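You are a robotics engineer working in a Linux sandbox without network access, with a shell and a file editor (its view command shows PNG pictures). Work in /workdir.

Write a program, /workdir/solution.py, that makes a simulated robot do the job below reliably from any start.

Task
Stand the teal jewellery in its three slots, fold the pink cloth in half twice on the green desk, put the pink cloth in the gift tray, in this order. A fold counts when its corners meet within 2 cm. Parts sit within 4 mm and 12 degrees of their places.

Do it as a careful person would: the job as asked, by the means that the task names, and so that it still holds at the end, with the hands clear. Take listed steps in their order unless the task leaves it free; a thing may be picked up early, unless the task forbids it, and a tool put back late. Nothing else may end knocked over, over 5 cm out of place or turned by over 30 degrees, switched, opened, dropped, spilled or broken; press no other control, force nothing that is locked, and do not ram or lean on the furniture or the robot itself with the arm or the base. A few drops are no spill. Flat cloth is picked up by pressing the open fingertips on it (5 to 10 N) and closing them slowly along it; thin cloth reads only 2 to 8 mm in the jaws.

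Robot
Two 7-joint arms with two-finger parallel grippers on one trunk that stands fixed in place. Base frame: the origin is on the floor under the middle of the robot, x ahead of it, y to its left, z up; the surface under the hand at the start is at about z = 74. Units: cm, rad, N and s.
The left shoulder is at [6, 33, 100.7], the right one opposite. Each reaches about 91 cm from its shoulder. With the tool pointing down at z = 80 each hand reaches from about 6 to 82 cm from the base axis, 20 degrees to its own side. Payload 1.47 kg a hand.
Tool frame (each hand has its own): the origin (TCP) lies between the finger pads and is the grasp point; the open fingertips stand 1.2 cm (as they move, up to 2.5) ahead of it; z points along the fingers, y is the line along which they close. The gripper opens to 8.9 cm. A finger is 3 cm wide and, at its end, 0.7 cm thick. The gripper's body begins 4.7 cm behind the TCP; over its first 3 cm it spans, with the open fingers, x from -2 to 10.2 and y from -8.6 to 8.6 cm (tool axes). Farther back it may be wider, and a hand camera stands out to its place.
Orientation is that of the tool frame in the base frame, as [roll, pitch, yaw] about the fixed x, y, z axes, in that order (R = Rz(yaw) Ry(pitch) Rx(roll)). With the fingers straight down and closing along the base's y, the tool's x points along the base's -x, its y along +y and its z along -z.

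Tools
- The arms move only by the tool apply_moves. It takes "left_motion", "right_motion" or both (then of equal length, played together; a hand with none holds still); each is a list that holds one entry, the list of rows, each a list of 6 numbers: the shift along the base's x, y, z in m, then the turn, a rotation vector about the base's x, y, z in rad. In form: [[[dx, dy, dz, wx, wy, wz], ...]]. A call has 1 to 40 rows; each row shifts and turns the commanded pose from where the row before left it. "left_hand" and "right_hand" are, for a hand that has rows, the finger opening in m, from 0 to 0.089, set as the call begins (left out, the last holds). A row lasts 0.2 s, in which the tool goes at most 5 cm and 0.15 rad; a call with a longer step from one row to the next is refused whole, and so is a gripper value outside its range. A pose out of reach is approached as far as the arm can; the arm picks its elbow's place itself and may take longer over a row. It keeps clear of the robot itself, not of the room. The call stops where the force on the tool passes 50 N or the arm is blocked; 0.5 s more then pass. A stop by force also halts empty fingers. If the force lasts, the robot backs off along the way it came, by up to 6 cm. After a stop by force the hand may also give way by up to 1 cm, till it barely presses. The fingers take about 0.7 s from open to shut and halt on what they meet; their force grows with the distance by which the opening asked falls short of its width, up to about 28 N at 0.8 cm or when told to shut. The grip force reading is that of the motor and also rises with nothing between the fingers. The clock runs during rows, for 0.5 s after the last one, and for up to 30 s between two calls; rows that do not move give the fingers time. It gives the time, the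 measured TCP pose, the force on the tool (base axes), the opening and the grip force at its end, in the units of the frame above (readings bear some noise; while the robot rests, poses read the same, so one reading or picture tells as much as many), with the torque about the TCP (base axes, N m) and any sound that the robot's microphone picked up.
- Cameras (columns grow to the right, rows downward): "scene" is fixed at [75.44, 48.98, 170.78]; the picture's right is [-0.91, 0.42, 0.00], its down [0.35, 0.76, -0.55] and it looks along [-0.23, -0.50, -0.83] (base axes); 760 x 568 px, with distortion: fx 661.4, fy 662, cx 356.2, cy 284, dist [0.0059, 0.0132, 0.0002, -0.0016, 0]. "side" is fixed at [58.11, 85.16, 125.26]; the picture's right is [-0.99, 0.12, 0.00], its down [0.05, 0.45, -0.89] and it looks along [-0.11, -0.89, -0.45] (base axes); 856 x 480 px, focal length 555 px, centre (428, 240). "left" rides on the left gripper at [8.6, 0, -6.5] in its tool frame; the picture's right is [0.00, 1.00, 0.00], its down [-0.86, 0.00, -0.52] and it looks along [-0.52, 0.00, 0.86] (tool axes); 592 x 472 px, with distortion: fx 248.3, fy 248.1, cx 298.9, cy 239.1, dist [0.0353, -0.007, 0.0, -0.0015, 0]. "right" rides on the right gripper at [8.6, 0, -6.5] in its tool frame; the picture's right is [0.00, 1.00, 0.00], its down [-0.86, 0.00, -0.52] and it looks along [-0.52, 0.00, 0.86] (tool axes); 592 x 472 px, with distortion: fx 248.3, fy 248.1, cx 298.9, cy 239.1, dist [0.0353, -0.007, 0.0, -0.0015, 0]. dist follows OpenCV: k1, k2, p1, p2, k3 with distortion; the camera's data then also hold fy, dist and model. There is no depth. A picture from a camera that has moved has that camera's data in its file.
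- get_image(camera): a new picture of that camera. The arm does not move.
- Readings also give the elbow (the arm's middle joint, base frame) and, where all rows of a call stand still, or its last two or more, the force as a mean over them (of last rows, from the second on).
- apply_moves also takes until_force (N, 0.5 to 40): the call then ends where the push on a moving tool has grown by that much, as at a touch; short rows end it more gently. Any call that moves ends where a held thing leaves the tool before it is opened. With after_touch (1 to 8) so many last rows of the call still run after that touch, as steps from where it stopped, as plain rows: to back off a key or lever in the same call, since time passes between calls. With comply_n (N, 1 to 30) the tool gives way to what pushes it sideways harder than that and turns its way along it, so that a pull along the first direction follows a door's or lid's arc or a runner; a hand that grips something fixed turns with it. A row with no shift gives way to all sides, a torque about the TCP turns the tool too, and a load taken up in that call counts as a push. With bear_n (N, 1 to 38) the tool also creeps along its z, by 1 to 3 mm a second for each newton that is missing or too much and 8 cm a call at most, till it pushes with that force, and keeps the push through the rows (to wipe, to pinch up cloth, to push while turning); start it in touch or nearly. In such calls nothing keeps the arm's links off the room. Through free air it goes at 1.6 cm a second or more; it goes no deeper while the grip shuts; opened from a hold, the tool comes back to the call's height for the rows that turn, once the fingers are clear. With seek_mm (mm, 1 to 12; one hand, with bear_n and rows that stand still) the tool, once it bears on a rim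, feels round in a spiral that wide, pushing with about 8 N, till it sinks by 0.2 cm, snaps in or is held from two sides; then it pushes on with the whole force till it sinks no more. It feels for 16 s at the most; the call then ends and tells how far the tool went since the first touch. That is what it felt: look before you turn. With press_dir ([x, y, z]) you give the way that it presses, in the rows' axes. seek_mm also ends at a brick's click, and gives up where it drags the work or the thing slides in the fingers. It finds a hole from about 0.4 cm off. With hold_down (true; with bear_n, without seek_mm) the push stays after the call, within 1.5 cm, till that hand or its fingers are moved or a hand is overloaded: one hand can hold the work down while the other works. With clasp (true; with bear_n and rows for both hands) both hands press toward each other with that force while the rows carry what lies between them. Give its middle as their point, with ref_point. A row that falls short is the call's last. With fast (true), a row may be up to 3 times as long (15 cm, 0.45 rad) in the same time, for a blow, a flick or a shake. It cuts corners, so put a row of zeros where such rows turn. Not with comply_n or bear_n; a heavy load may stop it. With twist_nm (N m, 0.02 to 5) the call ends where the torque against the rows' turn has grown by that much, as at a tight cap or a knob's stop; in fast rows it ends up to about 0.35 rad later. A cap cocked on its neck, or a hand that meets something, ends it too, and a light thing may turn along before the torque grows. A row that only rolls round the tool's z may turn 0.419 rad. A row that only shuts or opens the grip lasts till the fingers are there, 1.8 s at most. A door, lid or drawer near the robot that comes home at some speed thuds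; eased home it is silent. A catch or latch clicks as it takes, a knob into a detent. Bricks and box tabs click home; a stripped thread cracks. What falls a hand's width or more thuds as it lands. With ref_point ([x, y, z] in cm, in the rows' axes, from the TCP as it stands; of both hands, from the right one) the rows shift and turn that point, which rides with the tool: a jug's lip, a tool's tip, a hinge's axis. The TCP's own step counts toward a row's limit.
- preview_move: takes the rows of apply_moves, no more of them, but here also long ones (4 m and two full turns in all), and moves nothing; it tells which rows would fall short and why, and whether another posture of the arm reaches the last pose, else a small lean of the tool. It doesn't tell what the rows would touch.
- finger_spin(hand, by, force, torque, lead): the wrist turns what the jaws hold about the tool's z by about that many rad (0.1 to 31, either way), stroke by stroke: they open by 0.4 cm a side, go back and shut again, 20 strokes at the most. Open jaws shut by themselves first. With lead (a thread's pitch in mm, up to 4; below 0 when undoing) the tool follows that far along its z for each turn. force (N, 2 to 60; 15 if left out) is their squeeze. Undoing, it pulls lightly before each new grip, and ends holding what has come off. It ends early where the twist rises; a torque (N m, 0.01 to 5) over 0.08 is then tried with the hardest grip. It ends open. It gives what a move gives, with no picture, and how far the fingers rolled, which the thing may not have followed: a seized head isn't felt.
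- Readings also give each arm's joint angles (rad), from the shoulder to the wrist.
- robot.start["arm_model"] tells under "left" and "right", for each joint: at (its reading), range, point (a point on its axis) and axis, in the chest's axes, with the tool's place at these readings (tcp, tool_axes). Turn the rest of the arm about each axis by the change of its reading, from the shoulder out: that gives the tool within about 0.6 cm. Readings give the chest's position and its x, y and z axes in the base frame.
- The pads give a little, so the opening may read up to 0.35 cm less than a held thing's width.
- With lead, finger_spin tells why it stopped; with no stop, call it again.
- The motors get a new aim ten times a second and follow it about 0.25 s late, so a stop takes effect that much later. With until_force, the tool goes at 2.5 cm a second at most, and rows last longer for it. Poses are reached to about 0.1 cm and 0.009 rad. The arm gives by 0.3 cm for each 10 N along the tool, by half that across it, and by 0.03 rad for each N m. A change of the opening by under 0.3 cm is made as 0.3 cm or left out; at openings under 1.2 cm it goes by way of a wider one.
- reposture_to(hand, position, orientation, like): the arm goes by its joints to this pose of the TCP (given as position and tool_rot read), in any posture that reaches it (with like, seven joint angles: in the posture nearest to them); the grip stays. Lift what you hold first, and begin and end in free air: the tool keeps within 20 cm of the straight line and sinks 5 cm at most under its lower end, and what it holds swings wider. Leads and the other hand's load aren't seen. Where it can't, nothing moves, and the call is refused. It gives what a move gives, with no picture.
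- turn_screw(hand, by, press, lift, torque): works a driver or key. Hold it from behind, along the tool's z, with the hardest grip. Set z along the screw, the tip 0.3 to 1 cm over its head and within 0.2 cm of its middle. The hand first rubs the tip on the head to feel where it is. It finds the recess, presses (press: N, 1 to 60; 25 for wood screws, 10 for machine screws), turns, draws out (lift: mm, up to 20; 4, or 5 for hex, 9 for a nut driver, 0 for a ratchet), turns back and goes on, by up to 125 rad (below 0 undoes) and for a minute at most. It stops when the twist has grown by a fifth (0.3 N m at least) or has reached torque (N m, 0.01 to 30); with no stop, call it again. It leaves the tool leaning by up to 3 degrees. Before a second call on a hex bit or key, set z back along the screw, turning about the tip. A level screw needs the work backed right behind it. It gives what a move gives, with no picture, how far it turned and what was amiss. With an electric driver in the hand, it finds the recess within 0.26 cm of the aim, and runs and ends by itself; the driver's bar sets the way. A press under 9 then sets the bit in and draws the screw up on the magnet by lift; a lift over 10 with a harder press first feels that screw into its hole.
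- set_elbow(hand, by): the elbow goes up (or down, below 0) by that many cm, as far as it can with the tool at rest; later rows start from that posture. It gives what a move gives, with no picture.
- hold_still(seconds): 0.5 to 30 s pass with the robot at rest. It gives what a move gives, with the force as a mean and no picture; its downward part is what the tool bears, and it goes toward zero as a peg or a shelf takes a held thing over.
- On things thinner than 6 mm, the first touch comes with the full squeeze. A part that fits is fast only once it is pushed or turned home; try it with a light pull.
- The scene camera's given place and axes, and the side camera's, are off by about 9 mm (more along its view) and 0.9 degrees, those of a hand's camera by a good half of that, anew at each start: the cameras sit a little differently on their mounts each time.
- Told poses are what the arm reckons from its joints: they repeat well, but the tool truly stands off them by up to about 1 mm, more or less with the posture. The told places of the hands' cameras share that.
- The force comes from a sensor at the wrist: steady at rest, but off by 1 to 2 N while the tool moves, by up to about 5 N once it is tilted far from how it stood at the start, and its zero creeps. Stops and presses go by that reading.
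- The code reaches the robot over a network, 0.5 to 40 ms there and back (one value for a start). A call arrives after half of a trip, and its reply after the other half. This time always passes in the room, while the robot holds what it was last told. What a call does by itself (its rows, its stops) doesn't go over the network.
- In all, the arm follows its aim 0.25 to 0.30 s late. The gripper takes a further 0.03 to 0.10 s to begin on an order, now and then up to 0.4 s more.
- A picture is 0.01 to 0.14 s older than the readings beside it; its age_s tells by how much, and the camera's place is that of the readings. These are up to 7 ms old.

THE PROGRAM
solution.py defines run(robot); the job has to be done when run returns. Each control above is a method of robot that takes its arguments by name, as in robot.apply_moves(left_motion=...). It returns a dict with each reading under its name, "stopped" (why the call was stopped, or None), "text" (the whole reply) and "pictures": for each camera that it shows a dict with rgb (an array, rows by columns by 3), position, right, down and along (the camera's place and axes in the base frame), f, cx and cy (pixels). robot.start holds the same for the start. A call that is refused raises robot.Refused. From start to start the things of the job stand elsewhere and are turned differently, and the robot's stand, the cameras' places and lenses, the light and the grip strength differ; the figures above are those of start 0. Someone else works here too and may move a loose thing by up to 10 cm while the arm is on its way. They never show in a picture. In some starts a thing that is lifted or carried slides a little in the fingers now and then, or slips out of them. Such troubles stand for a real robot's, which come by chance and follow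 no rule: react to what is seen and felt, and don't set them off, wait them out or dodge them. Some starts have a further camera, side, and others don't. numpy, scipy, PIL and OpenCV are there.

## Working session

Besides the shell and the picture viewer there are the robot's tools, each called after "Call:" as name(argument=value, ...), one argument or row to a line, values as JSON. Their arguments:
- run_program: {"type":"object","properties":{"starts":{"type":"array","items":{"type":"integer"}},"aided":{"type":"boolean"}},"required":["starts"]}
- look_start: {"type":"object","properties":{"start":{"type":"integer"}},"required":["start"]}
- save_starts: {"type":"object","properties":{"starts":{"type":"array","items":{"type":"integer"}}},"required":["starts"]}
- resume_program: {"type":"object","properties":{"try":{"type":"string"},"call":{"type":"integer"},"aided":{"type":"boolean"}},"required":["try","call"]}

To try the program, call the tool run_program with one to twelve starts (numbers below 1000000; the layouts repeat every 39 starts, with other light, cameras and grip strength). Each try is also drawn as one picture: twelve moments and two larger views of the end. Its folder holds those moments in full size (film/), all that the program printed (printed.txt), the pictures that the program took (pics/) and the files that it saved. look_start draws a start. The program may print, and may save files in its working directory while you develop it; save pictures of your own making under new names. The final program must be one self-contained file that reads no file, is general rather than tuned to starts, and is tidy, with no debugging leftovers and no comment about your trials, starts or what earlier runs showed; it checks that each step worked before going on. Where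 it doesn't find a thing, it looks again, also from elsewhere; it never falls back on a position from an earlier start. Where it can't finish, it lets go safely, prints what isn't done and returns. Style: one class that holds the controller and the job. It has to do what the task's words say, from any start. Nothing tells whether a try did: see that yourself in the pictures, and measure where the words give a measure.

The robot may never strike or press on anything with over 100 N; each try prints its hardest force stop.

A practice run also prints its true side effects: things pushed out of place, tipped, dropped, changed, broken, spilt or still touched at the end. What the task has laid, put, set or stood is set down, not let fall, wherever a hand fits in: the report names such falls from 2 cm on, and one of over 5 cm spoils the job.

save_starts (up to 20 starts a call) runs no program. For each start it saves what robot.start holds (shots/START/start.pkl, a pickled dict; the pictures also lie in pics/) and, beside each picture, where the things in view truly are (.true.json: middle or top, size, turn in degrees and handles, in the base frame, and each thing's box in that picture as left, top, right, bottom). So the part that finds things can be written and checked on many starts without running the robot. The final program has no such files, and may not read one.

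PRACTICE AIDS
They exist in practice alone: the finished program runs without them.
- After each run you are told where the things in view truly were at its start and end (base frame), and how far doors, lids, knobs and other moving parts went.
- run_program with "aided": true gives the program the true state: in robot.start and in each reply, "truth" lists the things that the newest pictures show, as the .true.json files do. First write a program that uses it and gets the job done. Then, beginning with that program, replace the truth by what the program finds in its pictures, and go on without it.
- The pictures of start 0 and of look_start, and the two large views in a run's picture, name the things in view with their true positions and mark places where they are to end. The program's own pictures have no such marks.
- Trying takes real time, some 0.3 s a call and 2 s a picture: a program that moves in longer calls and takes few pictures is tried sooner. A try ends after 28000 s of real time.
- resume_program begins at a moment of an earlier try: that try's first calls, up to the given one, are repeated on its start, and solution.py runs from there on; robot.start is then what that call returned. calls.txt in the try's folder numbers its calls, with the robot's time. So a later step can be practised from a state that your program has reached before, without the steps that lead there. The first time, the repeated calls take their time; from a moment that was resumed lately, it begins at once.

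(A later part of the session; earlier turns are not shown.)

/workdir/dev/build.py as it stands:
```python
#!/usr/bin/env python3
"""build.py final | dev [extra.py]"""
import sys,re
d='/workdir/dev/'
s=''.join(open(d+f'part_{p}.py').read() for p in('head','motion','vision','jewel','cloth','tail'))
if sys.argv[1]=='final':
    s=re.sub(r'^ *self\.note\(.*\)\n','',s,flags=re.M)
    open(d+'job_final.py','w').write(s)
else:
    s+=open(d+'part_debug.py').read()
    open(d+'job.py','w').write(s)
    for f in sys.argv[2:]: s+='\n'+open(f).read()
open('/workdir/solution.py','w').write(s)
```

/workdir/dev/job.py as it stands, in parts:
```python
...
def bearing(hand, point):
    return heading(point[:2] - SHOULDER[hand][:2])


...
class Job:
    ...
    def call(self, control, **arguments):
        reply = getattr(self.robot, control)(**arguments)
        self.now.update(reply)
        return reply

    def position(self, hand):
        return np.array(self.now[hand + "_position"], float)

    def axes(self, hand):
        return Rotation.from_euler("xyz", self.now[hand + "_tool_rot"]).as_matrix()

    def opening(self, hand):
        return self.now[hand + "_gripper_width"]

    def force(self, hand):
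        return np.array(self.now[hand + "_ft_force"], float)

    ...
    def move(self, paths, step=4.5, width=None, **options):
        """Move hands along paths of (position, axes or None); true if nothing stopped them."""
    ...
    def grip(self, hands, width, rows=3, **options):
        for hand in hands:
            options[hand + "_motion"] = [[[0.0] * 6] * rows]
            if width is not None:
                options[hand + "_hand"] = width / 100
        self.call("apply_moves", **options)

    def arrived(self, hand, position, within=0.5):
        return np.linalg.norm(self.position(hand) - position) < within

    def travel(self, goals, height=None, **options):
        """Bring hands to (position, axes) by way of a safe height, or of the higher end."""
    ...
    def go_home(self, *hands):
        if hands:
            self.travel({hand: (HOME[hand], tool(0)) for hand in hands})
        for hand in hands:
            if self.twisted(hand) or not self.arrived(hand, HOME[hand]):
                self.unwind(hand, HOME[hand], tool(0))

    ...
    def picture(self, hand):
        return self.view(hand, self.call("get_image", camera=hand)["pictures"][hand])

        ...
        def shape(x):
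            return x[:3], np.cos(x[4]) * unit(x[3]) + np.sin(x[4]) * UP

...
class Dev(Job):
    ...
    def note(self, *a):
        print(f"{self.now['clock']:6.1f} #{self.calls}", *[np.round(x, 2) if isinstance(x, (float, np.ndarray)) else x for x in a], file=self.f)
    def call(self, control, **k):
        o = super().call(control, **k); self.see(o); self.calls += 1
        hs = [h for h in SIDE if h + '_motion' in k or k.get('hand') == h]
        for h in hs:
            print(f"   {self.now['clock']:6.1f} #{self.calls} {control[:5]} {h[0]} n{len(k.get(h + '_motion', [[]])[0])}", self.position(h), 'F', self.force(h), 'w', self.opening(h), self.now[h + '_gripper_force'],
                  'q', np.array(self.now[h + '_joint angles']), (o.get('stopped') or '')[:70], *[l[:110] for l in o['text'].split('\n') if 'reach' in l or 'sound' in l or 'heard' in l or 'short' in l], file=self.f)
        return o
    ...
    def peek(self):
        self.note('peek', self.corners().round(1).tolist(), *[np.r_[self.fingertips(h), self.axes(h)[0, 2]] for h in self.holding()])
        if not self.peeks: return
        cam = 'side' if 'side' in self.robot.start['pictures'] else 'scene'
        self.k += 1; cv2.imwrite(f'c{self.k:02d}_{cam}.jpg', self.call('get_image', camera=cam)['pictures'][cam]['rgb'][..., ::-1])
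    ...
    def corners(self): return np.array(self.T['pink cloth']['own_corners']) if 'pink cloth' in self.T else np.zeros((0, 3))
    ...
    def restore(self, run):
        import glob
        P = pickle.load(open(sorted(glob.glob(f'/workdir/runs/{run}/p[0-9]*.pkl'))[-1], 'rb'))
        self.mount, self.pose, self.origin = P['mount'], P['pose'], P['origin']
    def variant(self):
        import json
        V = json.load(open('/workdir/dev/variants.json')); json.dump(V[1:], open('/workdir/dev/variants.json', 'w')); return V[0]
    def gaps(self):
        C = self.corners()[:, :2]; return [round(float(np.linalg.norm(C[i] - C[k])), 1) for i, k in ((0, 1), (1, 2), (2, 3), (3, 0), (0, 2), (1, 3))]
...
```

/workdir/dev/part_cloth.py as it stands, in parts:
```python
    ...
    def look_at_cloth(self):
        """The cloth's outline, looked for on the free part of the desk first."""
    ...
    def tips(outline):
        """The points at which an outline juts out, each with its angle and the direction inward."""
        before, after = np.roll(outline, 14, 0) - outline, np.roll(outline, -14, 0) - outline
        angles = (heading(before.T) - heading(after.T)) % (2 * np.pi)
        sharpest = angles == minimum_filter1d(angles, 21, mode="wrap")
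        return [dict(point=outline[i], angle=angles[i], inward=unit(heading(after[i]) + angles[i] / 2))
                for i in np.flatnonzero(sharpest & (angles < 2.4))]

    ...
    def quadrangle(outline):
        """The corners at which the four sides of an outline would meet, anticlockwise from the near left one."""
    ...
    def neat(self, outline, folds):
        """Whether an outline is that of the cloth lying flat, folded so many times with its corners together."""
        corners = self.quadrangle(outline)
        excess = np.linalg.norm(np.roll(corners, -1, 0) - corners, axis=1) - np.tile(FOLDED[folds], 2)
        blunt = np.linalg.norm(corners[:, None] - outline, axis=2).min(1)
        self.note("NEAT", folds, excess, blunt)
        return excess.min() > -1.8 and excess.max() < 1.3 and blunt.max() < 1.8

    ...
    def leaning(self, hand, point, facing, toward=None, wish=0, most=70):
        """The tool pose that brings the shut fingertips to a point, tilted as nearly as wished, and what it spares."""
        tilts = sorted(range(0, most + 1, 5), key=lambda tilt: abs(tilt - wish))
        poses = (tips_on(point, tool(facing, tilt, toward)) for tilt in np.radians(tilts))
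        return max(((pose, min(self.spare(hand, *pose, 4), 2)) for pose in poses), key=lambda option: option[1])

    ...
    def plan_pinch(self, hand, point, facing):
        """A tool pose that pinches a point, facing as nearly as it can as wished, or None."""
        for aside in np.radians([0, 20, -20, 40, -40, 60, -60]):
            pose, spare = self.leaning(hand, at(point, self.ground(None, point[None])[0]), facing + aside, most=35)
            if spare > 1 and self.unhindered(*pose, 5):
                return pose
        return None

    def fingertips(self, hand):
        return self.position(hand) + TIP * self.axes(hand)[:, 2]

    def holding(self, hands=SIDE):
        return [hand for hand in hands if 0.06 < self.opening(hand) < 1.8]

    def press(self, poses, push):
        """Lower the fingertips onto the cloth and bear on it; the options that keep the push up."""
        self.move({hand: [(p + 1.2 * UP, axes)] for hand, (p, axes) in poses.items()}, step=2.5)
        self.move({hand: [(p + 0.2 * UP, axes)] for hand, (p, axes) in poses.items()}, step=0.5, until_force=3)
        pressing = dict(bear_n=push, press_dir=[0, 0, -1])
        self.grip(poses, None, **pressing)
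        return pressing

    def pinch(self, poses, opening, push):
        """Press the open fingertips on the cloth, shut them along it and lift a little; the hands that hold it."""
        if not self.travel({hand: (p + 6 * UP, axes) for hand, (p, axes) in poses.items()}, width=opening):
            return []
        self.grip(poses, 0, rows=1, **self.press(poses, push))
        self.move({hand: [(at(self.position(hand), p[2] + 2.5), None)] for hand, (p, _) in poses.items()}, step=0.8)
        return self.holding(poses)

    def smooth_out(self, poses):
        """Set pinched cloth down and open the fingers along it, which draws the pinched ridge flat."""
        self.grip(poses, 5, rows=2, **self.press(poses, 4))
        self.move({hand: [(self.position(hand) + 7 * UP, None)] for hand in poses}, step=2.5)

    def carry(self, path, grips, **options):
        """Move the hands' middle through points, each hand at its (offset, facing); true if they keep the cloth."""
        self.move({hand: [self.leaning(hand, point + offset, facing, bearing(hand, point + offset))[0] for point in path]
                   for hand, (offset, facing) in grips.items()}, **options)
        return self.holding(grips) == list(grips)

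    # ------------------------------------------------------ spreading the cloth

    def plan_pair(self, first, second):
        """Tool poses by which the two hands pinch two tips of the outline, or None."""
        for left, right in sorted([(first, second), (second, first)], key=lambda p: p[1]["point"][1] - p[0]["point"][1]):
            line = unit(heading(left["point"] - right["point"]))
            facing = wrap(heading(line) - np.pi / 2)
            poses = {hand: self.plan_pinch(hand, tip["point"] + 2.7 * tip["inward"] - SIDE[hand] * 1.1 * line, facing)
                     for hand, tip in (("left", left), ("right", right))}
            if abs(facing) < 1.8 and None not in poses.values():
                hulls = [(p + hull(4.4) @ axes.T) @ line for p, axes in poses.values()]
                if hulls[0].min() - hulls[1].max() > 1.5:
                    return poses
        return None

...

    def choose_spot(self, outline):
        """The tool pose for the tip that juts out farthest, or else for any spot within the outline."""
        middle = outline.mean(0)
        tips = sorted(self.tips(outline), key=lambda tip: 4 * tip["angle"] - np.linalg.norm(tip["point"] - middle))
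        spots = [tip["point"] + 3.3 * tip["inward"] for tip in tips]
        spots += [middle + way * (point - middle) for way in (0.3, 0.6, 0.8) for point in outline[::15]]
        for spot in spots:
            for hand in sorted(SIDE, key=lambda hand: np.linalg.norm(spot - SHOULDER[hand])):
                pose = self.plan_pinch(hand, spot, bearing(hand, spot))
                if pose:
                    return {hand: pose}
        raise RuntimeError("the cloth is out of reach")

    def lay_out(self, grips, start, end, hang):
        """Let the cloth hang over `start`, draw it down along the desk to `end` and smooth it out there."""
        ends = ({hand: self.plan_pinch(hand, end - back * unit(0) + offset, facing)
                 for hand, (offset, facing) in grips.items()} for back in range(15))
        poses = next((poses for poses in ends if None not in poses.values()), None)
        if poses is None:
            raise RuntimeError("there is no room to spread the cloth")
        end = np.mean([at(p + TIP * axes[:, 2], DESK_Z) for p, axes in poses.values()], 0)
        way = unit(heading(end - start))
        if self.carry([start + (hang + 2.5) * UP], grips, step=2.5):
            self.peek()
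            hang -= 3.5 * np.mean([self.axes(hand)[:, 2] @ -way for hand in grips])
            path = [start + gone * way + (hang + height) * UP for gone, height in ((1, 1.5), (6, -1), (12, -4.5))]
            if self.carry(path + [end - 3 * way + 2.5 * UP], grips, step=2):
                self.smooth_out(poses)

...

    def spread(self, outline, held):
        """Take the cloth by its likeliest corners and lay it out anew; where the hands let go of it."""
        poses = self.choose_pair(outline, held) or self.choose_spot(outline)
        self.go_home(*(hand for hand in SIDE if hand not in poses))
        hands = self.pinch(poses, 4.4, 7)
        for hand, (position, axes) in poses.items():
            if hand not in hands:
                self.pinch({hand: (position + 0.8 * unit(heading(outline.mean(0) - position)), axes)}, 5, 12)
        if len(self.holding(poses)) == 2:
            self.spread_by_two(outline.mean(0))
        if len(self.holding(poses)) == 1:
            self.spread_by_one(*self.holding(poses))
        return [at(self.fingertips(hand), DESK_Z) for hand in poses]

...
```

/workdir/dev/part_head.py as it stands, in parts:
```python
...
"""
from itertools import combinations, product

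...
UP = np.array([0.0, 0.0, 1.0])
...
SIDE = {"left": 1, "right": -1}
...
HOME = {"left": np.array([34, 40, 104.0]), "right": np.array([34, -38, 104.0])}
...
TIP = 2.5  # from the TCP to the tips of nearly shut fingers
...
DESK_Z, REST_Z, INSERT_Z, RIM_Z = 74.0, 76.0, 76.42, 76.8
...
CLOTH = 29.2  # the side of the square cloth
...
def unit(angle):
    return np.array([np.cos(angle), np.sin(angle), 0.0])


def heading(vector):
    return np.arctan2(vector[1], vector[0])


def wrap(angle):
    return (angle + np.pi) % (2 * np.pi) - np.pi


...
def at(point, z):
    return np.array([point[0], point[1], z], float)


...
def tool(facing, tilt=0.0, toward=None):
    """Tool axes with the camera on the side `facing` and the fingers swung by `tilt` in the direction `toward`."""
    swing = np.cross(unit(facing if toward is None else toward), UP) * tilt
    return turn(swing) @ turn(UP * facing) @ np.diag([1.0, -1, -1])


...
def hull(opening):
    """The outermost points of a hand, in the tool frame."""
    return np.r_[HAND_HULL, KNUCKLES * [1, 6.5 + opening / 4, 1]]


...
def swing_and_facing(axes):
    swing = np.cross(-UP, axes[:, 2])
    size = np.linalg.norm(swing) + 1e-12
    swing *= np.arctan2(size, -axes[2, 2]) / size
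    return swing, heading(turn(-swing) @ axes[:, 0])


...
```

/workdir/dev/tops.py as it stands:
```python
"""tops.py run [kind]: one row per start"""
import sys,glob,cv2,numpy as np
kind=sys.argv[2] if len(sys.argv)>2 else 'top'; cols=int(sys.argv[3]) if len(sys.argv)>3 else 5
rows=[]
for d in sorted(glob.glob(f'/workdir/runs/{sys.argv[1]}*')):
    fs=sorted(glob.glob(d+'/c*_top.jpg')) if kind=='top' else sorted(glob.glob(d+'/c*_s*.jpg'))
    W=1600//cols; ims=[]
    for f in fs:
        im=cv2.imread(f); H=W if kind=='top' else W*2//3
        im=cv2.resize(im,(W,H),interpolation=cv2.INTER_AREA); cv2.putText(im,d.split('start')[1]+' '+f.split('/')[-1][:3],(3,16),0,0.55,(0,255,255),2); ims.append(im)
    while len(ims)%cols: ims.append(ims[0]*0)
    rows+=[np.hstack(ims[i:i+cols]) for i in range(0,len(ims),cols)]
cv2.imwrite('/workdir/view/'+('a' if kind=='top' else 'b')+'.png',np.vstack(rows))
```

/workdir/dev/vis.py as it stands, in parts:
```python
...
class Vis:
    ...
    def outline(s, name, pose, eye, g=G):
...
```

```bash
cd /workdir; python3 - <<'E'
p='/workdir/dev/part_cloth.py'; s=open(p).read()
def sub(a,b,new):
    global s
    i=s.index(a); k=s.index(b,i); s=s[:i]+new+s[k:]
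s=s.replace('0.06 < self.opening(hand)','0.11 < self.opening(hand)')
sub('    def press(','    def smooth_out','''    def press(self, poses, push):
        """Lower the fingertips onto the cloth and bear on it; the options that keep the push up."""
        self.move({hand: [(p + 0.2 * UP, axes)] for hand, (p, axes) in poses.items()}, step=0.5, until_force=3)
        pressing = dict(bear_n=push, press_dir=[0, 0, -1])
        self.grip(poses, None, **pressing)
        return pressing

    def hover(self, poses, height, **options):
        """Bring the hands to a height above tool poses; true if they get there."""
        self.move({hand: [(p + height * UP, axes)] for hand, (p, axes) in poses.items()}, step=2.5, **options)
        return all(self.arrived(hand, p + height * UP, 0.8) for hand, (p, _) in poses.items())

    def pinch(self, poses, opening, push):
        """Press the open fingertips on the cloth, shut them along it and lift a little; the hands that hold it."""
        self.travel({hand: (p + 6 * UP, axes) for hand, (p, axes) in poses.items()}, width=opening)
        if self.hover(poses, 1.2):
            self.grip(poses, 0, rows=1, **self.press(poses, push))
        self.move({hand: [(at(self.position(hand), p[2] + 2.5), None)] for hand, (p, _) in poses.items()}, step=0.8)
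        return self.holding(poses)

''')
s=s.replace('''        self.grip(poses, 5, rows=2, **self.press(poses, 4))
''','''        self.hover(poses, 1.2)
        self.grip(poses, 5, rows=2, **self.press(poses, 4))
''')
sub('    def plan_pair(','    def choose_spot','''    def plan_pair(self, left, right):
        """Tool poses by which the two hands pinch two tips of the outline, or None."""
        line = unit(heading(left["point"] - right["point"]))
        facing = wrap(heading(line) - np.pi / 2)
        poses = {hand: self.plan_pinch(hand, tip["point"] + 2.7 * tip["inward"] - SIDE[hand] * 1.3 * line, facing)
                 for hand, tip in (("left", left), ("right", right))}
        if abs(facing) > 1.9 or None in poses.values():
            return None
        hulls = [(p + hull(4.4) @ axes.T) @ line for p, axes in poses.values()]
        return poses if hulls[0].min() - hulls[1].max() > 1.5 else None

    def choose_pair(self, outline, held):
        """The tool poses for the two tips that are most likely the ends of one hem, or None."""
        options = []
        for left, right in permutations(self.tips(outline), 2):
            line = left["point"] - right["point"]
            length = np.linalg.norm(line)
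            between = np.linspace(left["point"], right["point"], 20)
            score = np.mean(np.linalg.norm(between[:, None] - outline, axis=2).min(1) < 1) - abs(length - CLOTH) / 5
            score -= sum(abs(tip["angle"] - 1.65) for tip in (left, right)) / 1.5
            score += 0.1 * line[1] / length + 0.3 * (np.cross(line, outline.mean(0) - right["point"])[2] > 0)
            if len(held) == 2 and all(min(np.linalg.norm(tip["point"] - p) for p in held) < 6 for tip in (left, right)):
                score -= 2
            options.append((score, left, right))
        for score, *pair in sorted(options, key=lambda option: -option[0]):
            poses = self.plan_pair(*pair)
            if poses:
                self.note("pair", score, *(np.r_[tip["point"][:2], tip["angle"]] for tip in pair))
                return poses
        return None

''')
sub('    def lay_out(','    def spread(self','''    def lay_out(self, grips, path, end):
        """Draw the hanging cloth along a path, then down to `end`, and smooth it out there."""
        ends = ({hand: self.plan_pinch(hand, end - back * unit(0) + offset, facing)
                 for hand, (offset, facing) in grips.items()} for back in range(15))
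        poses = next((poses for poses in ends if None not in poses.values()), None)
        if poses is None:
            raise RuntimeError("there is no room to spread the cloth")
        end = np.mean([at(p + TIP * axes[:, 2], DESK_Z) for p, axes in poses.values()], 0)
        if self.carry(path[:1], grips, step=2.5):
            self.call("hold_still", seconds=0.5)
            self.peek()
            if self.carry([*path[1:], end + 3 * unit(heading(path[-1] - end)) + 2.5 * UP], grips, step=2):
                self.smooth_out(poses)

    def spread_by_one(self, hand):
        """Let the cloth hang from one hand and lay it out across the free part of the desk."""
        bench, other = self.bench(), "left" if hand == "right" else "right"
        self.grip([other], 4, rows=1)
        self.travel({other: (HOME[other] + [0, 8 * SIDE[other], 0], tool(0))})
        start = at((min(bench[0] + 37, 78), bench[1] + 10 * SIDE[hand]), DESK_Z)
        end = at((max(bench[0] + 7, 33), bench[1] - 10 * SIDE[hand]), DESK_Z)
        grips = {hand: (0 * UP, swing_and_facing(self.axes(hand))[1])}
        if self.carry([at(self.fingertips(hand), DESK_Z + height) for height in (15, 40)], grips, step=3):
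            self.lay_out(grips, [start + 39 * UP, start + (end - start) / 4 + 32 * UP], end)

    def spread_by_two(self, middle):
        """Lift the cloth in both hands, pull it taut between them and lay it out.

        Cloth that trails behind the hands is drawn over the desk's front edge, which combs its hem straight.
        Cloth that trails beyond them is drawn toward the robot, gently enough for the hem to land unrolled.
        """
        left, right = (self.fingertips(hand) for hand in SIDE)
        turned = heading(left - right) - np.pi / 2
        facings = {hand: swing_and_facing(self.axes(hand))[1] - turned for hand in SIDE}

        def grips(span):
            return {hand: (SIDE[hand] * span / 2 * unit(np.pi / 2), facings[hand]) for hand in SIDE}

        bench, span = self.bench(), np.linalg.norm(left - right)
        if (middle - left) @ unit(turned) < 0:
            high, *path, end = bench + np.array([(10, 0, 31), (-1.5, 0, 28), (-1.5, 0, 13), (10, 0, 9), (33, 0, 0)])
        else:
            start, end = (at((x, bench[1]), DESK_Z) for x in (min(bench[0] + 40, 86), max(bench[0] + 4.5, 31)))
            high, path = bench + [25, 0, 31], [start + 27.5 * UP, start + [-14, 0, 18.5]]
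        self.move({hand: [(self.position(hand) + 8 * UP, None)] for hand in SIDE}, step=3)
        if len(self.holding()) == 2 and self.carry([high], grips(span - 1.5), step=3):
            if self.move({hand: [(self.position(hand) + grips(38 - span)[hand][0], None)] for hand in SIDE},
                         step=0.25, until_force=2.5):
                self.grip([min(SIDE, key=self.opening)], 4)
            span = (self.fingertips("left") - self.fingertips("right"))[1] - 1.0
            self.note("span", span, self.force("left"), self.force("right"))
        if len(self.holding()) == 2:
            self.lay_out(grips(span), path, end)

''')
open(p,'w').write(s)
p='/workdir/dev/part_head.py'; s=open(p).read()
s=s.replace('from itertools import combinations, product','from itertools import permutations'); open(p,'w').write(s)
E
cat > dev/x5.py <<'E'
def MAIN(j):
    v=j.variant(); j.restore(v['run']); j.peeks=True
    for a,b in v['pairs']+[(None,None)]:
        o=j.look_at_cloth(); j.neat(o,0); q=j.quadrangle(o); print(np.linalg.norm(np.roll(q,-1,0)-q,axis=1).round(1),j.gaps()[:4])
        if a is None: break
        T=j.tips(o); P=j.plan_pair(*[min(T,key=lambda t:np.linalg.norm(t['point']-q[k])) for k in(a,b)])
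        j.choose_pair=lambda *x: P
        j.spread(o,[])
E
python3 dev/build.py dev dev/x5.py; echo '[{"run":"036_start100","pairs":[[3,2],[0,1],[2,1],[3,2]]}]' > dev/variants.json
```

```text
(no output)
```

Call:
resume_program(
  try="036_start100",
  call=87,
  aided=true,
)

```text
start 100: the program ran to its end; ended at 319 s after 89 calls; force stops 0; side effects: none; picture: runs/037_start100/film.png
truly, at the start (base frame, cm): blue gift tray middle [72.6, -28.4, 75.4], turned 76.0 degrees; teal resin bangle middle [63.0, 14.6, 78.2], turned 104.0 degrees; teal resin ring middle [64.8, 7.4, 76.5], turned 104.0 degrees; teal resin pendant middle [66.0, 2.2, 76.7], turned 104.0 degrees; pink cloth middle [81.5, 13.7, 75.7], its own corners [[83.1, 3.3, 74.1], [76.5, 11.1, 74.1], [87.8, 23.8, 74.1], [83.0, 22.5, 77.2]], 22% lying open; green desk top [74.9, -11.2, 74.0], turned -90.0 degrees; gift tray top [76.2, -29.3, 74.4], turned 76.0 degrees; jewellery rest middle [64.2, 9.5, 75.0], turned -76.0 degrees
truly, at the end (base frame, cm): blue gift tray middle [72.6, -28.4, 75.4], turned 76.0 degrees; teal resin bangle middle [60.0, -42.6, 78.2], turned 162.0 degrees; teal resin ring middle [67.1, -44.8, 76.5], turned 163.0 degrees; teal resin pendant middle [72.0, -46.2, 76.7], turned 162.0 degrees; pink cloth middle [63.1, 7.3, 75.1], its own corners [[71.2, 10.0, 75.0], [58.1, 5.6, 74.0], [59.0, -4.1, 74.6], [69.0, 2.6, 76.5]], 30% lying open; green desk top [74.9, -11.2, 74.0], turned -90.0 degrees; gift tray top [76.2, -29.3, 74.4], turned 76.0 degrees
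truly, parts that move: door lever turns from 0 (shut) to 40 (open) degrees: -0 at the start, -0 to -0 on the way, -0 at the end
[23.9 25.3 29.6 25.2] [18.6, 24.4, 22.3, 29.0]
[29.6 26.2 26.9 26.6] [22.4, 29.3, 28.4, 25.7]
[28.  25.7 29.2 26.7] [21.6, 27.7, 24.5, 28.9]
[10.7 20.4  7.5 19.9] [10.4, 14.2, 9.8, 18.1]
[ 9.5 22.7 13.9 20.4] [13.8, 9.7, 12.0, 7.7]
```

```bash
cd /workdir; python3 dev/tops.py 037 top 5; grep -hE 'peek|span|PINCH' runs/037*/log.txt | cut -c1-200
```

```text
 185.4 #9 PINCH ['left', 'right'] 0.24 0.36
 190.4 #12 span 20.27 [ 0.5 -1.5  0. ] [0.  1.7 0.5]
 193.1 #14 peek [[46.6, -4.3, 100.9], [47.4, -5.9, 81.8], [47.0, 20.4, 81.9], [50.3, 18.1, 100.6]] [ 48.46  17.15 101.89  -0.  ] [ 48.48  -3.24 101.97  -0.  ]
 218.7 #30 PINCH ['left', 'right'] 0.2 0.16
 224.3 #33 span 20.14 [ 0.4 -1.8 -0.1] [-0.1  1.9  0.2]
 227.0 #35 peek [[87.9, -7.2, 81.2], [87.2, -5.5, 99.9], [86.3, 18.0, 100.1], [87.4, 19.9, 81.4]] [ 87.17  17.2  102.44   0.63] [ 87.08  -3.34 102.5    0.72]
 257.7 #52 PINCH ['right'] 0.2
 265.4 #57 peek [[77.9, -3.5, 111.9], [78.2, -6.4, 91.8], [80.2, -4.9, 79.2], [83.6, -2.2, 90.2]] [ 79.02  -2.63 114.2    0.66]
 293.5 #74 PINCH ['left'] 1.04
 302.5 #79 peek [[73.4, 19.1, 80.8], [76.1, 22.8, 91.2], [80.3, 15.0, 113.5], [82.0, 11.6, 87.3]] [ 79.15  16.5  113.82   0.56]
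```

View /workdir/view/a.png

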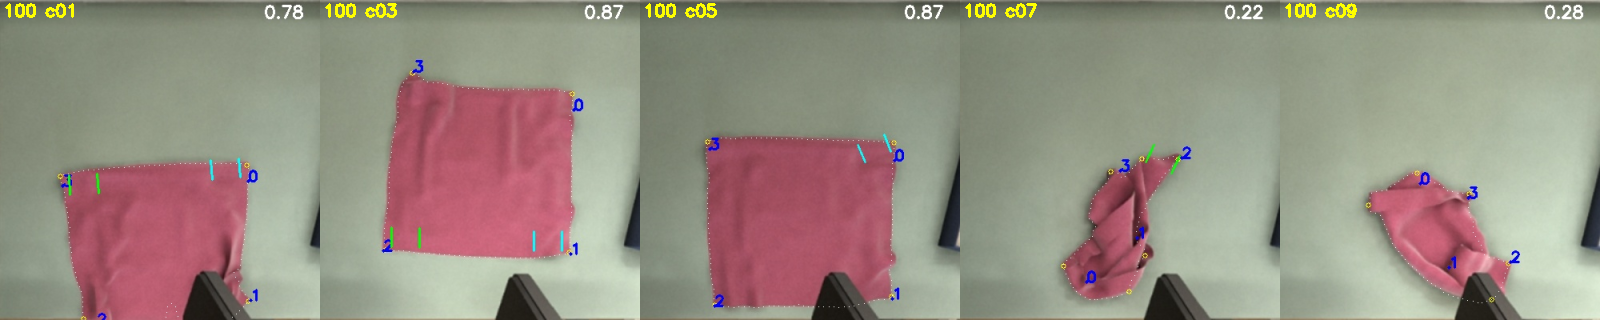

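```bash
cd /workdir; cat > dev/x6.py <<'E'
def MAIN(j):
    j.restore('036_start100'); j.peeks=True
    o=j.look_at_cloth(); q=j.quadrangle(o); j.go_home('left')
    for pt,f in(((57,-4,74),0.9),((74,-5,74),0.2)):
        R=tool(f,np.radians(25)); j.travel({'right':(np.array(pt)-6.5*R[:,2]-2*R[:,0],R)}); j.picture('right')
    j.look_at_cloth()
    T=j.tips(o); P=j.plan_pair(*[min(T,key=lambda t:np.linalg.norm(t['point']-q[k])) for k in(0,1)])
    print(j.pinch(P,4.4,7))
    G={h:(SIDE[h]*7.5*unit(np.pi/2),0) for h in SIDE}
    j.carry([np.array([62,7,86.]),np.array([66,7,105.])],G,step=3)
    j.move({h:[(j.position(h)+[0,6*SIDE[h],0],None)] for h in SIDE},step=0.25,until_force=3)
    def log(s):
        j.call('hold_still',seconds=1.5); j.peek(); t=j.T['pink cloth']; print(s,(j.corners()[:,2]-j.fingertips('left')[2]).round(1),round(t['centre'][2]-j.fingertips('left')[2],1),round(j.position('left')[1]-j.position('right')[1],1))
    log('taut'); j.call('hold_still',seconds=3); log('wait')
    j.move({h:[(j.position(h)-[0,0.5*SIDE[h],0],None)] for h in SIDE})
    for d in([0,0,.06],[0,0,.12],[.08,0,0]):
        d=np.r_[d,0,0,0]; rows=[(d*k).tolist() for k in(1,-1,1,-1,0)]
        j.call('apply_moves',left_motion=[rows],right_motion=[rows],fast=True); log(str(d[:3]))
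E
python3 dev/build.py dev dev/x6.py
```

```text
(no output)
```

Call:
resume_program(
  try="036_start100",
  call=87,
  aided=true,
)

```text
start 100: the program ran to its end; ended at 184 s after 12 calls; force stops 0; side effects: none; picture: runs/038_start100/film.png
truly, at the start (base frame, cm): blue gift tray middle [72.6, -28.4, 75.4], turned 76.0 degrees; teal resin bangle middle [63.0, 14.6, 78.2], turned 104.0 degrees; teal resin ring middle [64.8, 7.4, 76.5], turned 104.0 degrees; teal resin pendant middle [66.0, 2.2, 76.7], turned 104.0 degrees; pink cloth middle [81.5, 13.7, 75.7], its own corners [[83.1, 3.3, 74.1], [76.5, 11.1, 74.1], [87.8, 23.8, 74.1], [83.0, 22.5, 77.2]], 22% lying open; green desk top [74.9, -11.2, 74.0], turned -90.0 degrees; gift tray top [76.2, -29.3, 74.4], turned 76.0 degrees; jewellery rest middle [64.2, 9.5, 75.0], turned -76.0 degrees
truly, at the end (base frame, cm): blue gift tray middle [72.6, -28.4, 75.4], turned 76.0 degrees; teal resin bangle middle [60.0, -42.6, 78.2], turned 162.0 degrees; teal resin ring middle [67.1, -44.8, 76.5], turned 163.0 degrees; teal resin pendant middle [72.0, -46.2, 76.7], turned 162.0 degrees; pink cloth middle [62.4, 8.5, 74.3], its own corners [[71.6, -5.4, 74.1], [53.0, -5.8, 74.2], [49.2, 18.3, 71.9], [70.9, 23.6, 74.1]], 78% lying open; green desk top [74.9, -11.2, 74.0], turned -90.0 degrees; gift tray top [76.2, -29.3, 74.4], turned 76.0 degrees
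Traceback (most recent call last):
  File "solution.py", line 1437, in run
    try: MAIN(job)
         ~~~~^^^^^
  File "solution.py", line 1449, in MAIN
    print(j.pinch(P,4.4,7))
          ~~~~~~~^^^^^^^^^
  File "solution.py", line 1417, in pinch
    for h, (p, R) in poses.items():
                     ^^^^^^^^^^^
AttributeError: 'NoneType' object has no attribute 'items'
```

```bash
cd /workdir; ls runs/038*; python3 - <<'E'
import cv2,numpy as np,glob
d='/workdir/runs/038_start100/'
a=[cv2.resize(cv2.imread(d+f'p00{k}_right.jpg')[:400],None,fx=1.3,fy=1.3,interpolation=cv2.INTER_CUBIC) for k in(3,4)]
A=np.hstack(a); ims=[]
for f in sorted(glob.glob(d+'c*_s*.jpg')):
    im=cv2.imread(f); b,g,rr=[im[...,k].astype(float)+5 for k in range(3)]
    m=(np.log(rr/g)>0.3)&(np.log(rr/g)+2*np.log(b/g)>0.25); m=cv2.erode(m.astype(np.uint8),np.ones((3,3)))
    ys,xs=np.nonzero(m); cy,cx=int(np.median(ys)),int(np.median(xs)); h=90
    im=np.pad(im,((h,h),(h,h),(0,0)))[cy:cy+2*h,cx:cx+2*h]; ims.append(cv2.resize(im,(A.shape[1]//5,)*2,interpolation=cv2.INTER_CUBIC))
B=np.hstack(ims); cv2.imwrite('/workdir/view/a.png',np.vstack([A[:,:B.shape[1]],B]))
E
```

```text
c01_top.jpg
c01_top.pkl
c02_top.jpg
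c02_top.pkl
calls.txt
film
film.png
log.txt
p001_left.jpg
p001_left.pkl
p002_right.jpg
p002_right.pkl
p003_right.jpg
p003_right.pkl
p004_right.jpg
p004_right.pkl
p005_left.jpg
p005_left.pkl
p006_right.jpg
p006_right.pkl
pics
printed.txt
solution.pyTraceback (most recent call last):
  File "<stdin>", line 10, in <module>
    return _nx.concatenate(arrs, 1, dtype=dtype, casting=casting)
           ~~~~~~~~~~~~~~~^^^^^^^^^^^^^^^^^^^^^^^^^^^^^^^^^^^^^^^
ValueError: need at least one array to concatenate
```

View /workdir/view/a.png

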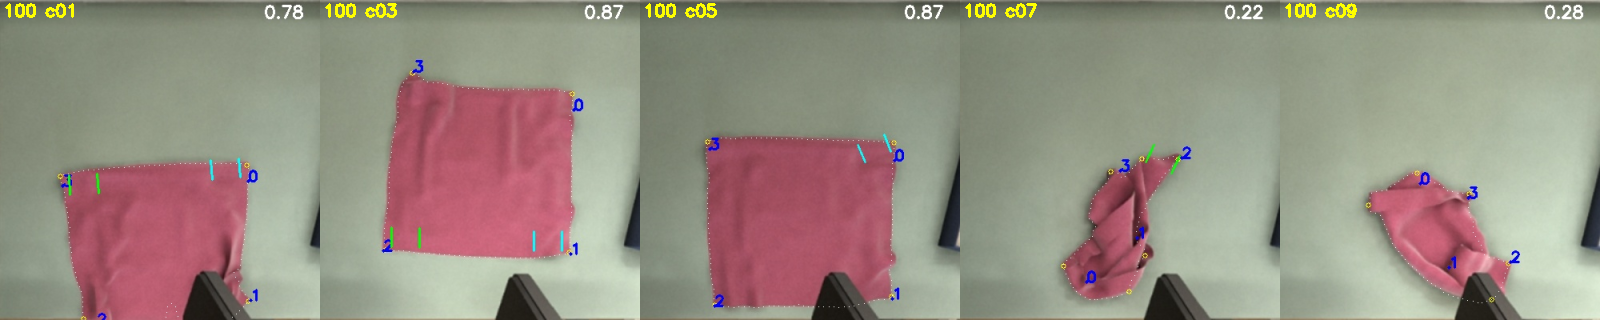

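```bash
cd /workdir; python3 - <<'E'
p='/workdir/dev/x6.py'; s=open(p).read()
a=s.index("    o=j.look_at_cloth()"); b=s.index("    T=j.tips(o)")
s=s[:a]+'''    o=j.look_at_cloth(); q=j.quadrangle(o); j.peeks=False
    T=j.tips(o); P=j.plan_pair(*[min(T,key=lambda t:np.linalg.norm(t['point']-q[k])) for k in(3,2)]); j.choose_pair=lambda *x: P; j.spread(o,[])
    o=j.look_at_cloth(); q=j.quadrangle(o); j.peeks=True
'''+s[b:]
s=s.replace('np.array([62,7,86.])','np.array([64,7,86.])')
open(p,'w').write(s)
E
python3 dev/build.py dev dev/x6.py
cat > dev/hang.py <<'E'
import cv2,numpy as np,glob,sys
ims=[]
for f in sorted(glob.glob(f'/workdir/runs/{sys.argv[1]}*/c*_s*.jpg')):
    im=cv2.imread(f); b,g,rr=[im[...,k].astype(float)+5 for k in range(3)]
    m=(np.log(rr/g)>0.3)&(np.log(rr/g)+2*np.log(b/g)>0.25); m=cv2.erode(m.astype(np.uint8),np.ones((3,3)))
    ys,xs=np.nonzero(m); cy,cx=int(np.median(ys)),int(np.median(xs)); h=90
    im=np.pad(im,((h,h),(h,h),(0,0)))[cy:cy+2*h,cx:cx+2*h]; ims.append(cv2.resize(im,(300,300),interpolation=cv2.INTER_CUBIC))
cv2.imwrite('/workdir/view/b.png',np.hstack(ims))
E
python3 - <<'E'
import cv2,numpy as np
d='/workdir/runs/038_start100/'
cv2.imwrite('/workdir/view/a.png',np.hstack([cv2.resize(cv2.imread(d+f'p00{k}_right.jpg')[:400],None,fx=1.3,fy=1.3,interpolation=cv2.INTER_CUBIC) for k in(3,4)]))
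E
```

```text
(no output)
```

Call:
resume_program(
  try="036_start100",
  call=87,
  aided=true,
)

```text
start 100: the program ran to its end; ended at 246 s after 46 calls; force stops 0; side effects: gt cloth is still touched; picture: runs/039_start100/film.png
truly, at the start (base frame, cm): blue gift tray middle [72.6, -28.4, 75.4], turned 76.0 degrees; teal resin bangle middle [63.0, 14.6, 78.2], turned 104.0 degrees; teal resin ring middle [64.8, 7.4, 76.5], turned 104.0 degrees; teal resin pendant middle [66.0, 2.2, 76.7], turned 104.0 degrees; pink cloth middle [81.5, 13.7, 75.7], its own corners [[83.1, 3.3, 74.1], [76.5, 11.1, 74.1], [87.8, 23.8, 74.1], [83.0, 22.5, 77.2]], 22% lying open; green desk top [74.9, -11.2, 74.0], turned -90.0 degrees; gift tray top [76.2, -29.3, 74.4], turned 76.0 degrees; jewellery rest middle [64.2, 9.5, 75.0], turned -76.0 degrees
truly, at the end (base frame, cm): blue gift tray middle [72.6, -28.4, 75.4], turned 76.0 degrees; teal resin bangle middle [60.0, -42.6, 78.2], turned 162.0 degrees; teal resin ring middle [67.1, -44.8, 76.5], turned 163.0 degrees; teal resin pendant middle [72.0, -46.2, 76.7], turned 162.0 degrees; pink cloth middle [69.7, 6.5, 102.5], its own corners [[68.2, -6.6, 89.8], [66.1, -3.5, 110.4], [64.6, 17.6, 110.5], [66.9, 19.2, 90.2]], 22% lying open; green desk top [74.9, -11.2, 74.0], turned -90.0 degrees; gift tray top [76.2, -29.3, 74.4], turned 76.0 degrees
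truly, parts that move: door lever turns from 0 (shut) to 40 (open) degrees: -0 at the start, -0 to -0 on the way, -0 at the end
['left', 'right']
taut [-22.3  -1.8  -1.7 -22. ] -9.4 21.6
wait [-22.3  -1.8  -1.7 -22. ] -9.4 21.6
[0.   0.   0.06] [-22.4  -1.8  -1.7 -21.9] -9.6 20.7
[0.   0.   0.12] [-22.3  -1.6  -1.6 -21.9] -9.5 20.7
[0.08 0.   0.  ] [-22.3  -1.7  -1.6 -21.9] -9.6 20.8
```

```bash
cd /workdir; python3 dev/hang.py 039; python3 -c "
import cv2,numpy as np
a,b=cv2.imread('view/a.png'),cv2.imread('view/b.png'); b=np.pad(b,((0,0),(0,a.shape[1]-b.shape[1]),(0,0))); cv2.imwrite('view/a.png',np.vstack([a,b]))"
```

```text
(no output)
```

View /workdir/view/a.png

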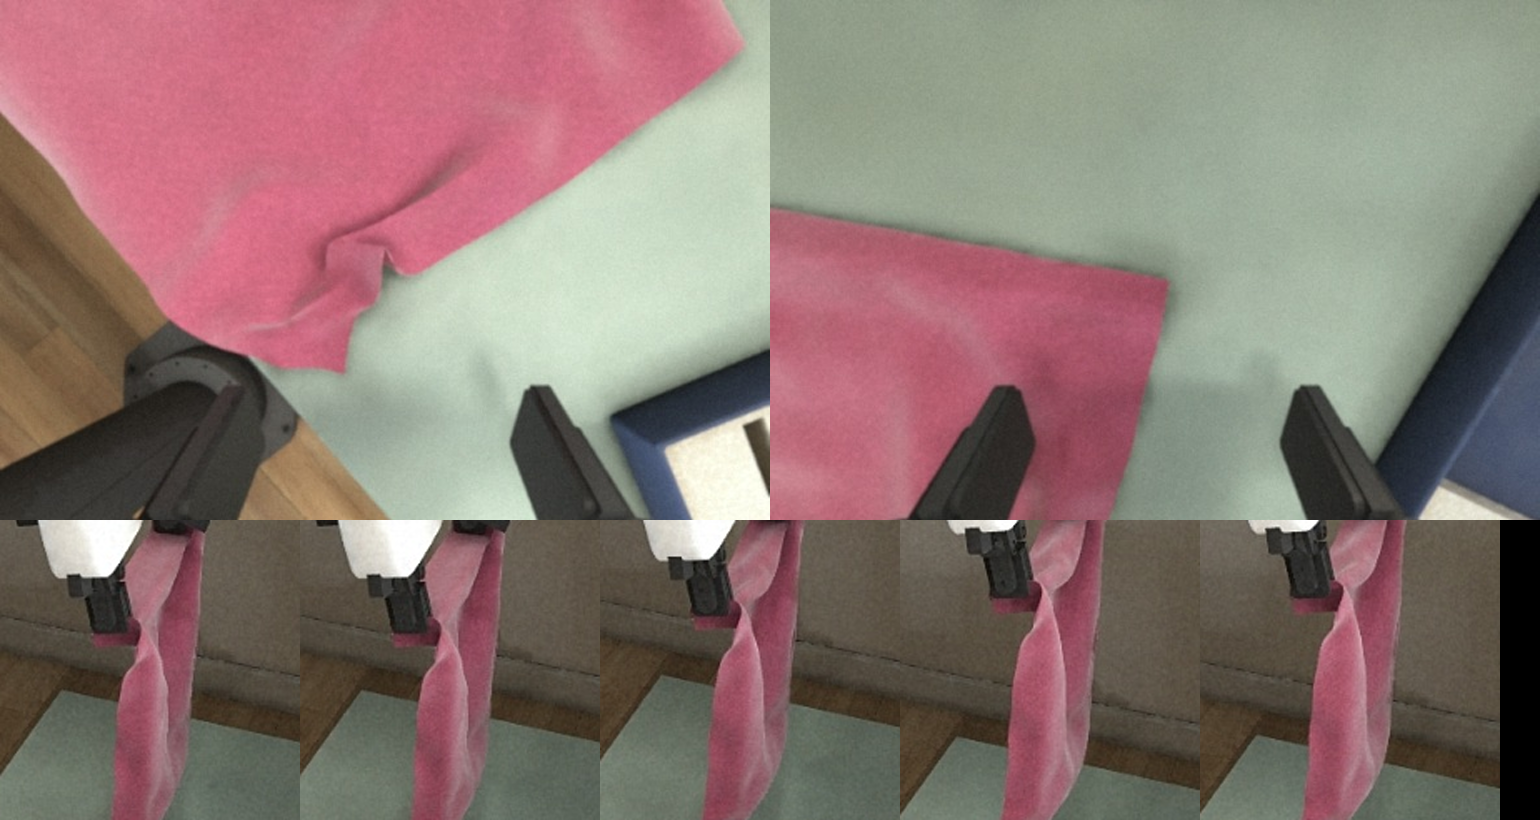

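```bash
cd /workdir; python3 - <<'E'
p='/workdir/dev/part_cloth.py'; s=open(p).read()
def sub(a,b,new):
    global s
    i=s.index(a); k=s.index(b,i); s=s[:i]+new+s[k:]
sub('    def smooth_out','    # ----','''    def smooth_out(self, poses):
        """Set pinched cloth down and part the fingers and the hands along it, which draws its ridges flat."""
        self.hover(poses, 1.2)
        pressing = self.press(poses, 4)
        apart = (len(poses) - 1) * 2.4 * unit(np.pi / 2)
        self.move({hand: [(self.position(hand) + SIDE[hand] * apart, None)] for hand in poses},
                  step=0.5, width=5, **pressing)
        self.move({hand: [(self.position(hand) + 7 * UP, None)] for hand in poses}, step=2.5)

    def carry(self, path, grips, **options):
        """Move the hands' middle through points, each hand at its (offset, facing); true if they keep the cloth.

        A leaning hand goes a little lower, since its pinch lifts the place from which the cloth hangs.
        """
        paths = {}
        for hand, (offset, facing) in grips.items():
            poses = (self.leaning(hand, point + offset, facing, bearing(hand, point + offset))[0] for point in path)
            paths[hand] = [(p - (p[2] > DESK_Z + 12) * 1.8 * axes[0, 2] * UP, axes) for p, axes in poses]
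        self.move(paths, **options)
        return self.holding(grips) == list(grips)

''')
s=s.replace('''            high, path = bench + [25, 0, 31], [start + 27.5 * UP, start + [-14, 0, 18.5]]''','''            high = bench + [25, 0, 31]
            path = start + np.array([(0, 0, 26), (0, 0, 23.3), (-8, 0, 21.4), (-15, 0, 19.5), (-21, 0, 15.5)])''')
s=s.replace('min(bench[0] + 40, 86)','min(bench[0] + 41, 87)')
open(p,'w').write(s)
E
python3 dev/build.py dev dev/x5.py; echo '[{"run":"036_start100","pairs":[[3,2],[0,1],[3,2]]}]' > dev/variants.json
```

```text
(no output)
```

Call:
resume_program(
  try="036_start100",
  call=87,
  aided=true,
)

```text
start 100: the program ran to its end; ended at 276 s after 66 calls; force stops 0; side effects: none; picture: runs/040_start100/film.png
truly, at the start (base frame, cm): blue gift tray middle [72.6, -28.4, 75.4], turned 76.0 degrees; teal resin bangle middle [63.0, 14.6, 78.2], turned 104.0 degrees; teal resin ring middle [64.8, 7.4, 76.5], turned 104.0 degrees; teal resin pendant middle [66.0, 2.2, 76.7], turned 104.0 degrees; pink cloth middle [81.5, 13.7, 75.7], its own corners [[83.1, 3.3, 74.1], [76.5, 11.1, 74.1], [87.8, 23.8, 74.1], [83.0, 22.5, 77.2]], 22% lying open; green desk top [74.9, -11.2, 74.0], turned -90.0 degrees; gift tray top [76.2, -29.3, 74.4], turned 76.0 degrees; jewellery rest middle [64.2, 9.5, 75.0], turned -76.0 degrees
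truly, at the end (base frame, cm): blue gift tray middle [72.6, -28.4, 75.4], turned 76.0 degrees; teal resin bangle middle [60.0, -42.6, 78.2], turned 162.0 degrees; teal resin ring middle [67.1, -44.8, 76.5], turned 163.0 degrees; teal resin pendant middle [72.0, -46.2, 76.7], turned 162.0 degrees; pink cloth middle [71.4, 7.0, 74.1], its own corners [[85.0, -8.8, 74.1], [56.4, -6.5, 74.7], [58.0, 22.5, 74.1], [86.8, 19.7, 74.1]], 98% lying open; green desk top [74.9, -11.2, 74.0], turned -90.0 degrees; gift tray top [76.2, -29.3, 74.4], turned 76.0 degrees
truly, parts that move: door lever turns from 0 (shut) to 40 (open) degrees: -0 at the start, -0 to -0 on the way, -0 at the end
[23.8 25.1 29.6 25.3] [18.6, 24.4, 22.3, 29.0]
[29.1 26.5 28.5 25.8] [23.0, 29.1, 26.1, 28.8]
[27.5 29.6 29.6 27.8] [28.0, 23.9, 27.5, 29.2]
[29.6 29.  28.9 28.8] [28.7, 29.0, 28.9, 28.6]
```

```bash
cd /workdir; python3 dev/tops.py 040 top 4; grep -hE 'peek' runs/040*/log.txt | cut -c1-200
```

```text
 192.4 #14 peek [[46.3, -3.8, 100.6], [46.3, -5.7, 81.3], [48.9, 21.6, 82.0], [50.4, 19.8, 100.3]] [ 48.47  17.16 101.91  -0.01] [ 48.41  -3.23 101.96  -0.  ]
 225.6 #35 peek [[86.9, -7.6, 79.1], [87.8, -3.4, 97.3], [87.3, 18.0, 97.5], [88.3, 20.0, 79.1]] [88.18 17.25 99.85  0.63] [87.98 -3.21 99.81  0.72]
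 260.3 #56 peek [[48.9, -5.0, 100.9], [45.7, -6.6, 78.9], [48.2, 18.7, 79.2], [46.8, 19.5, 99.2]] [ 48.52  17.97 102.02  -0.  ] [ 48.45  -4.05 102.05   0.  ]
```

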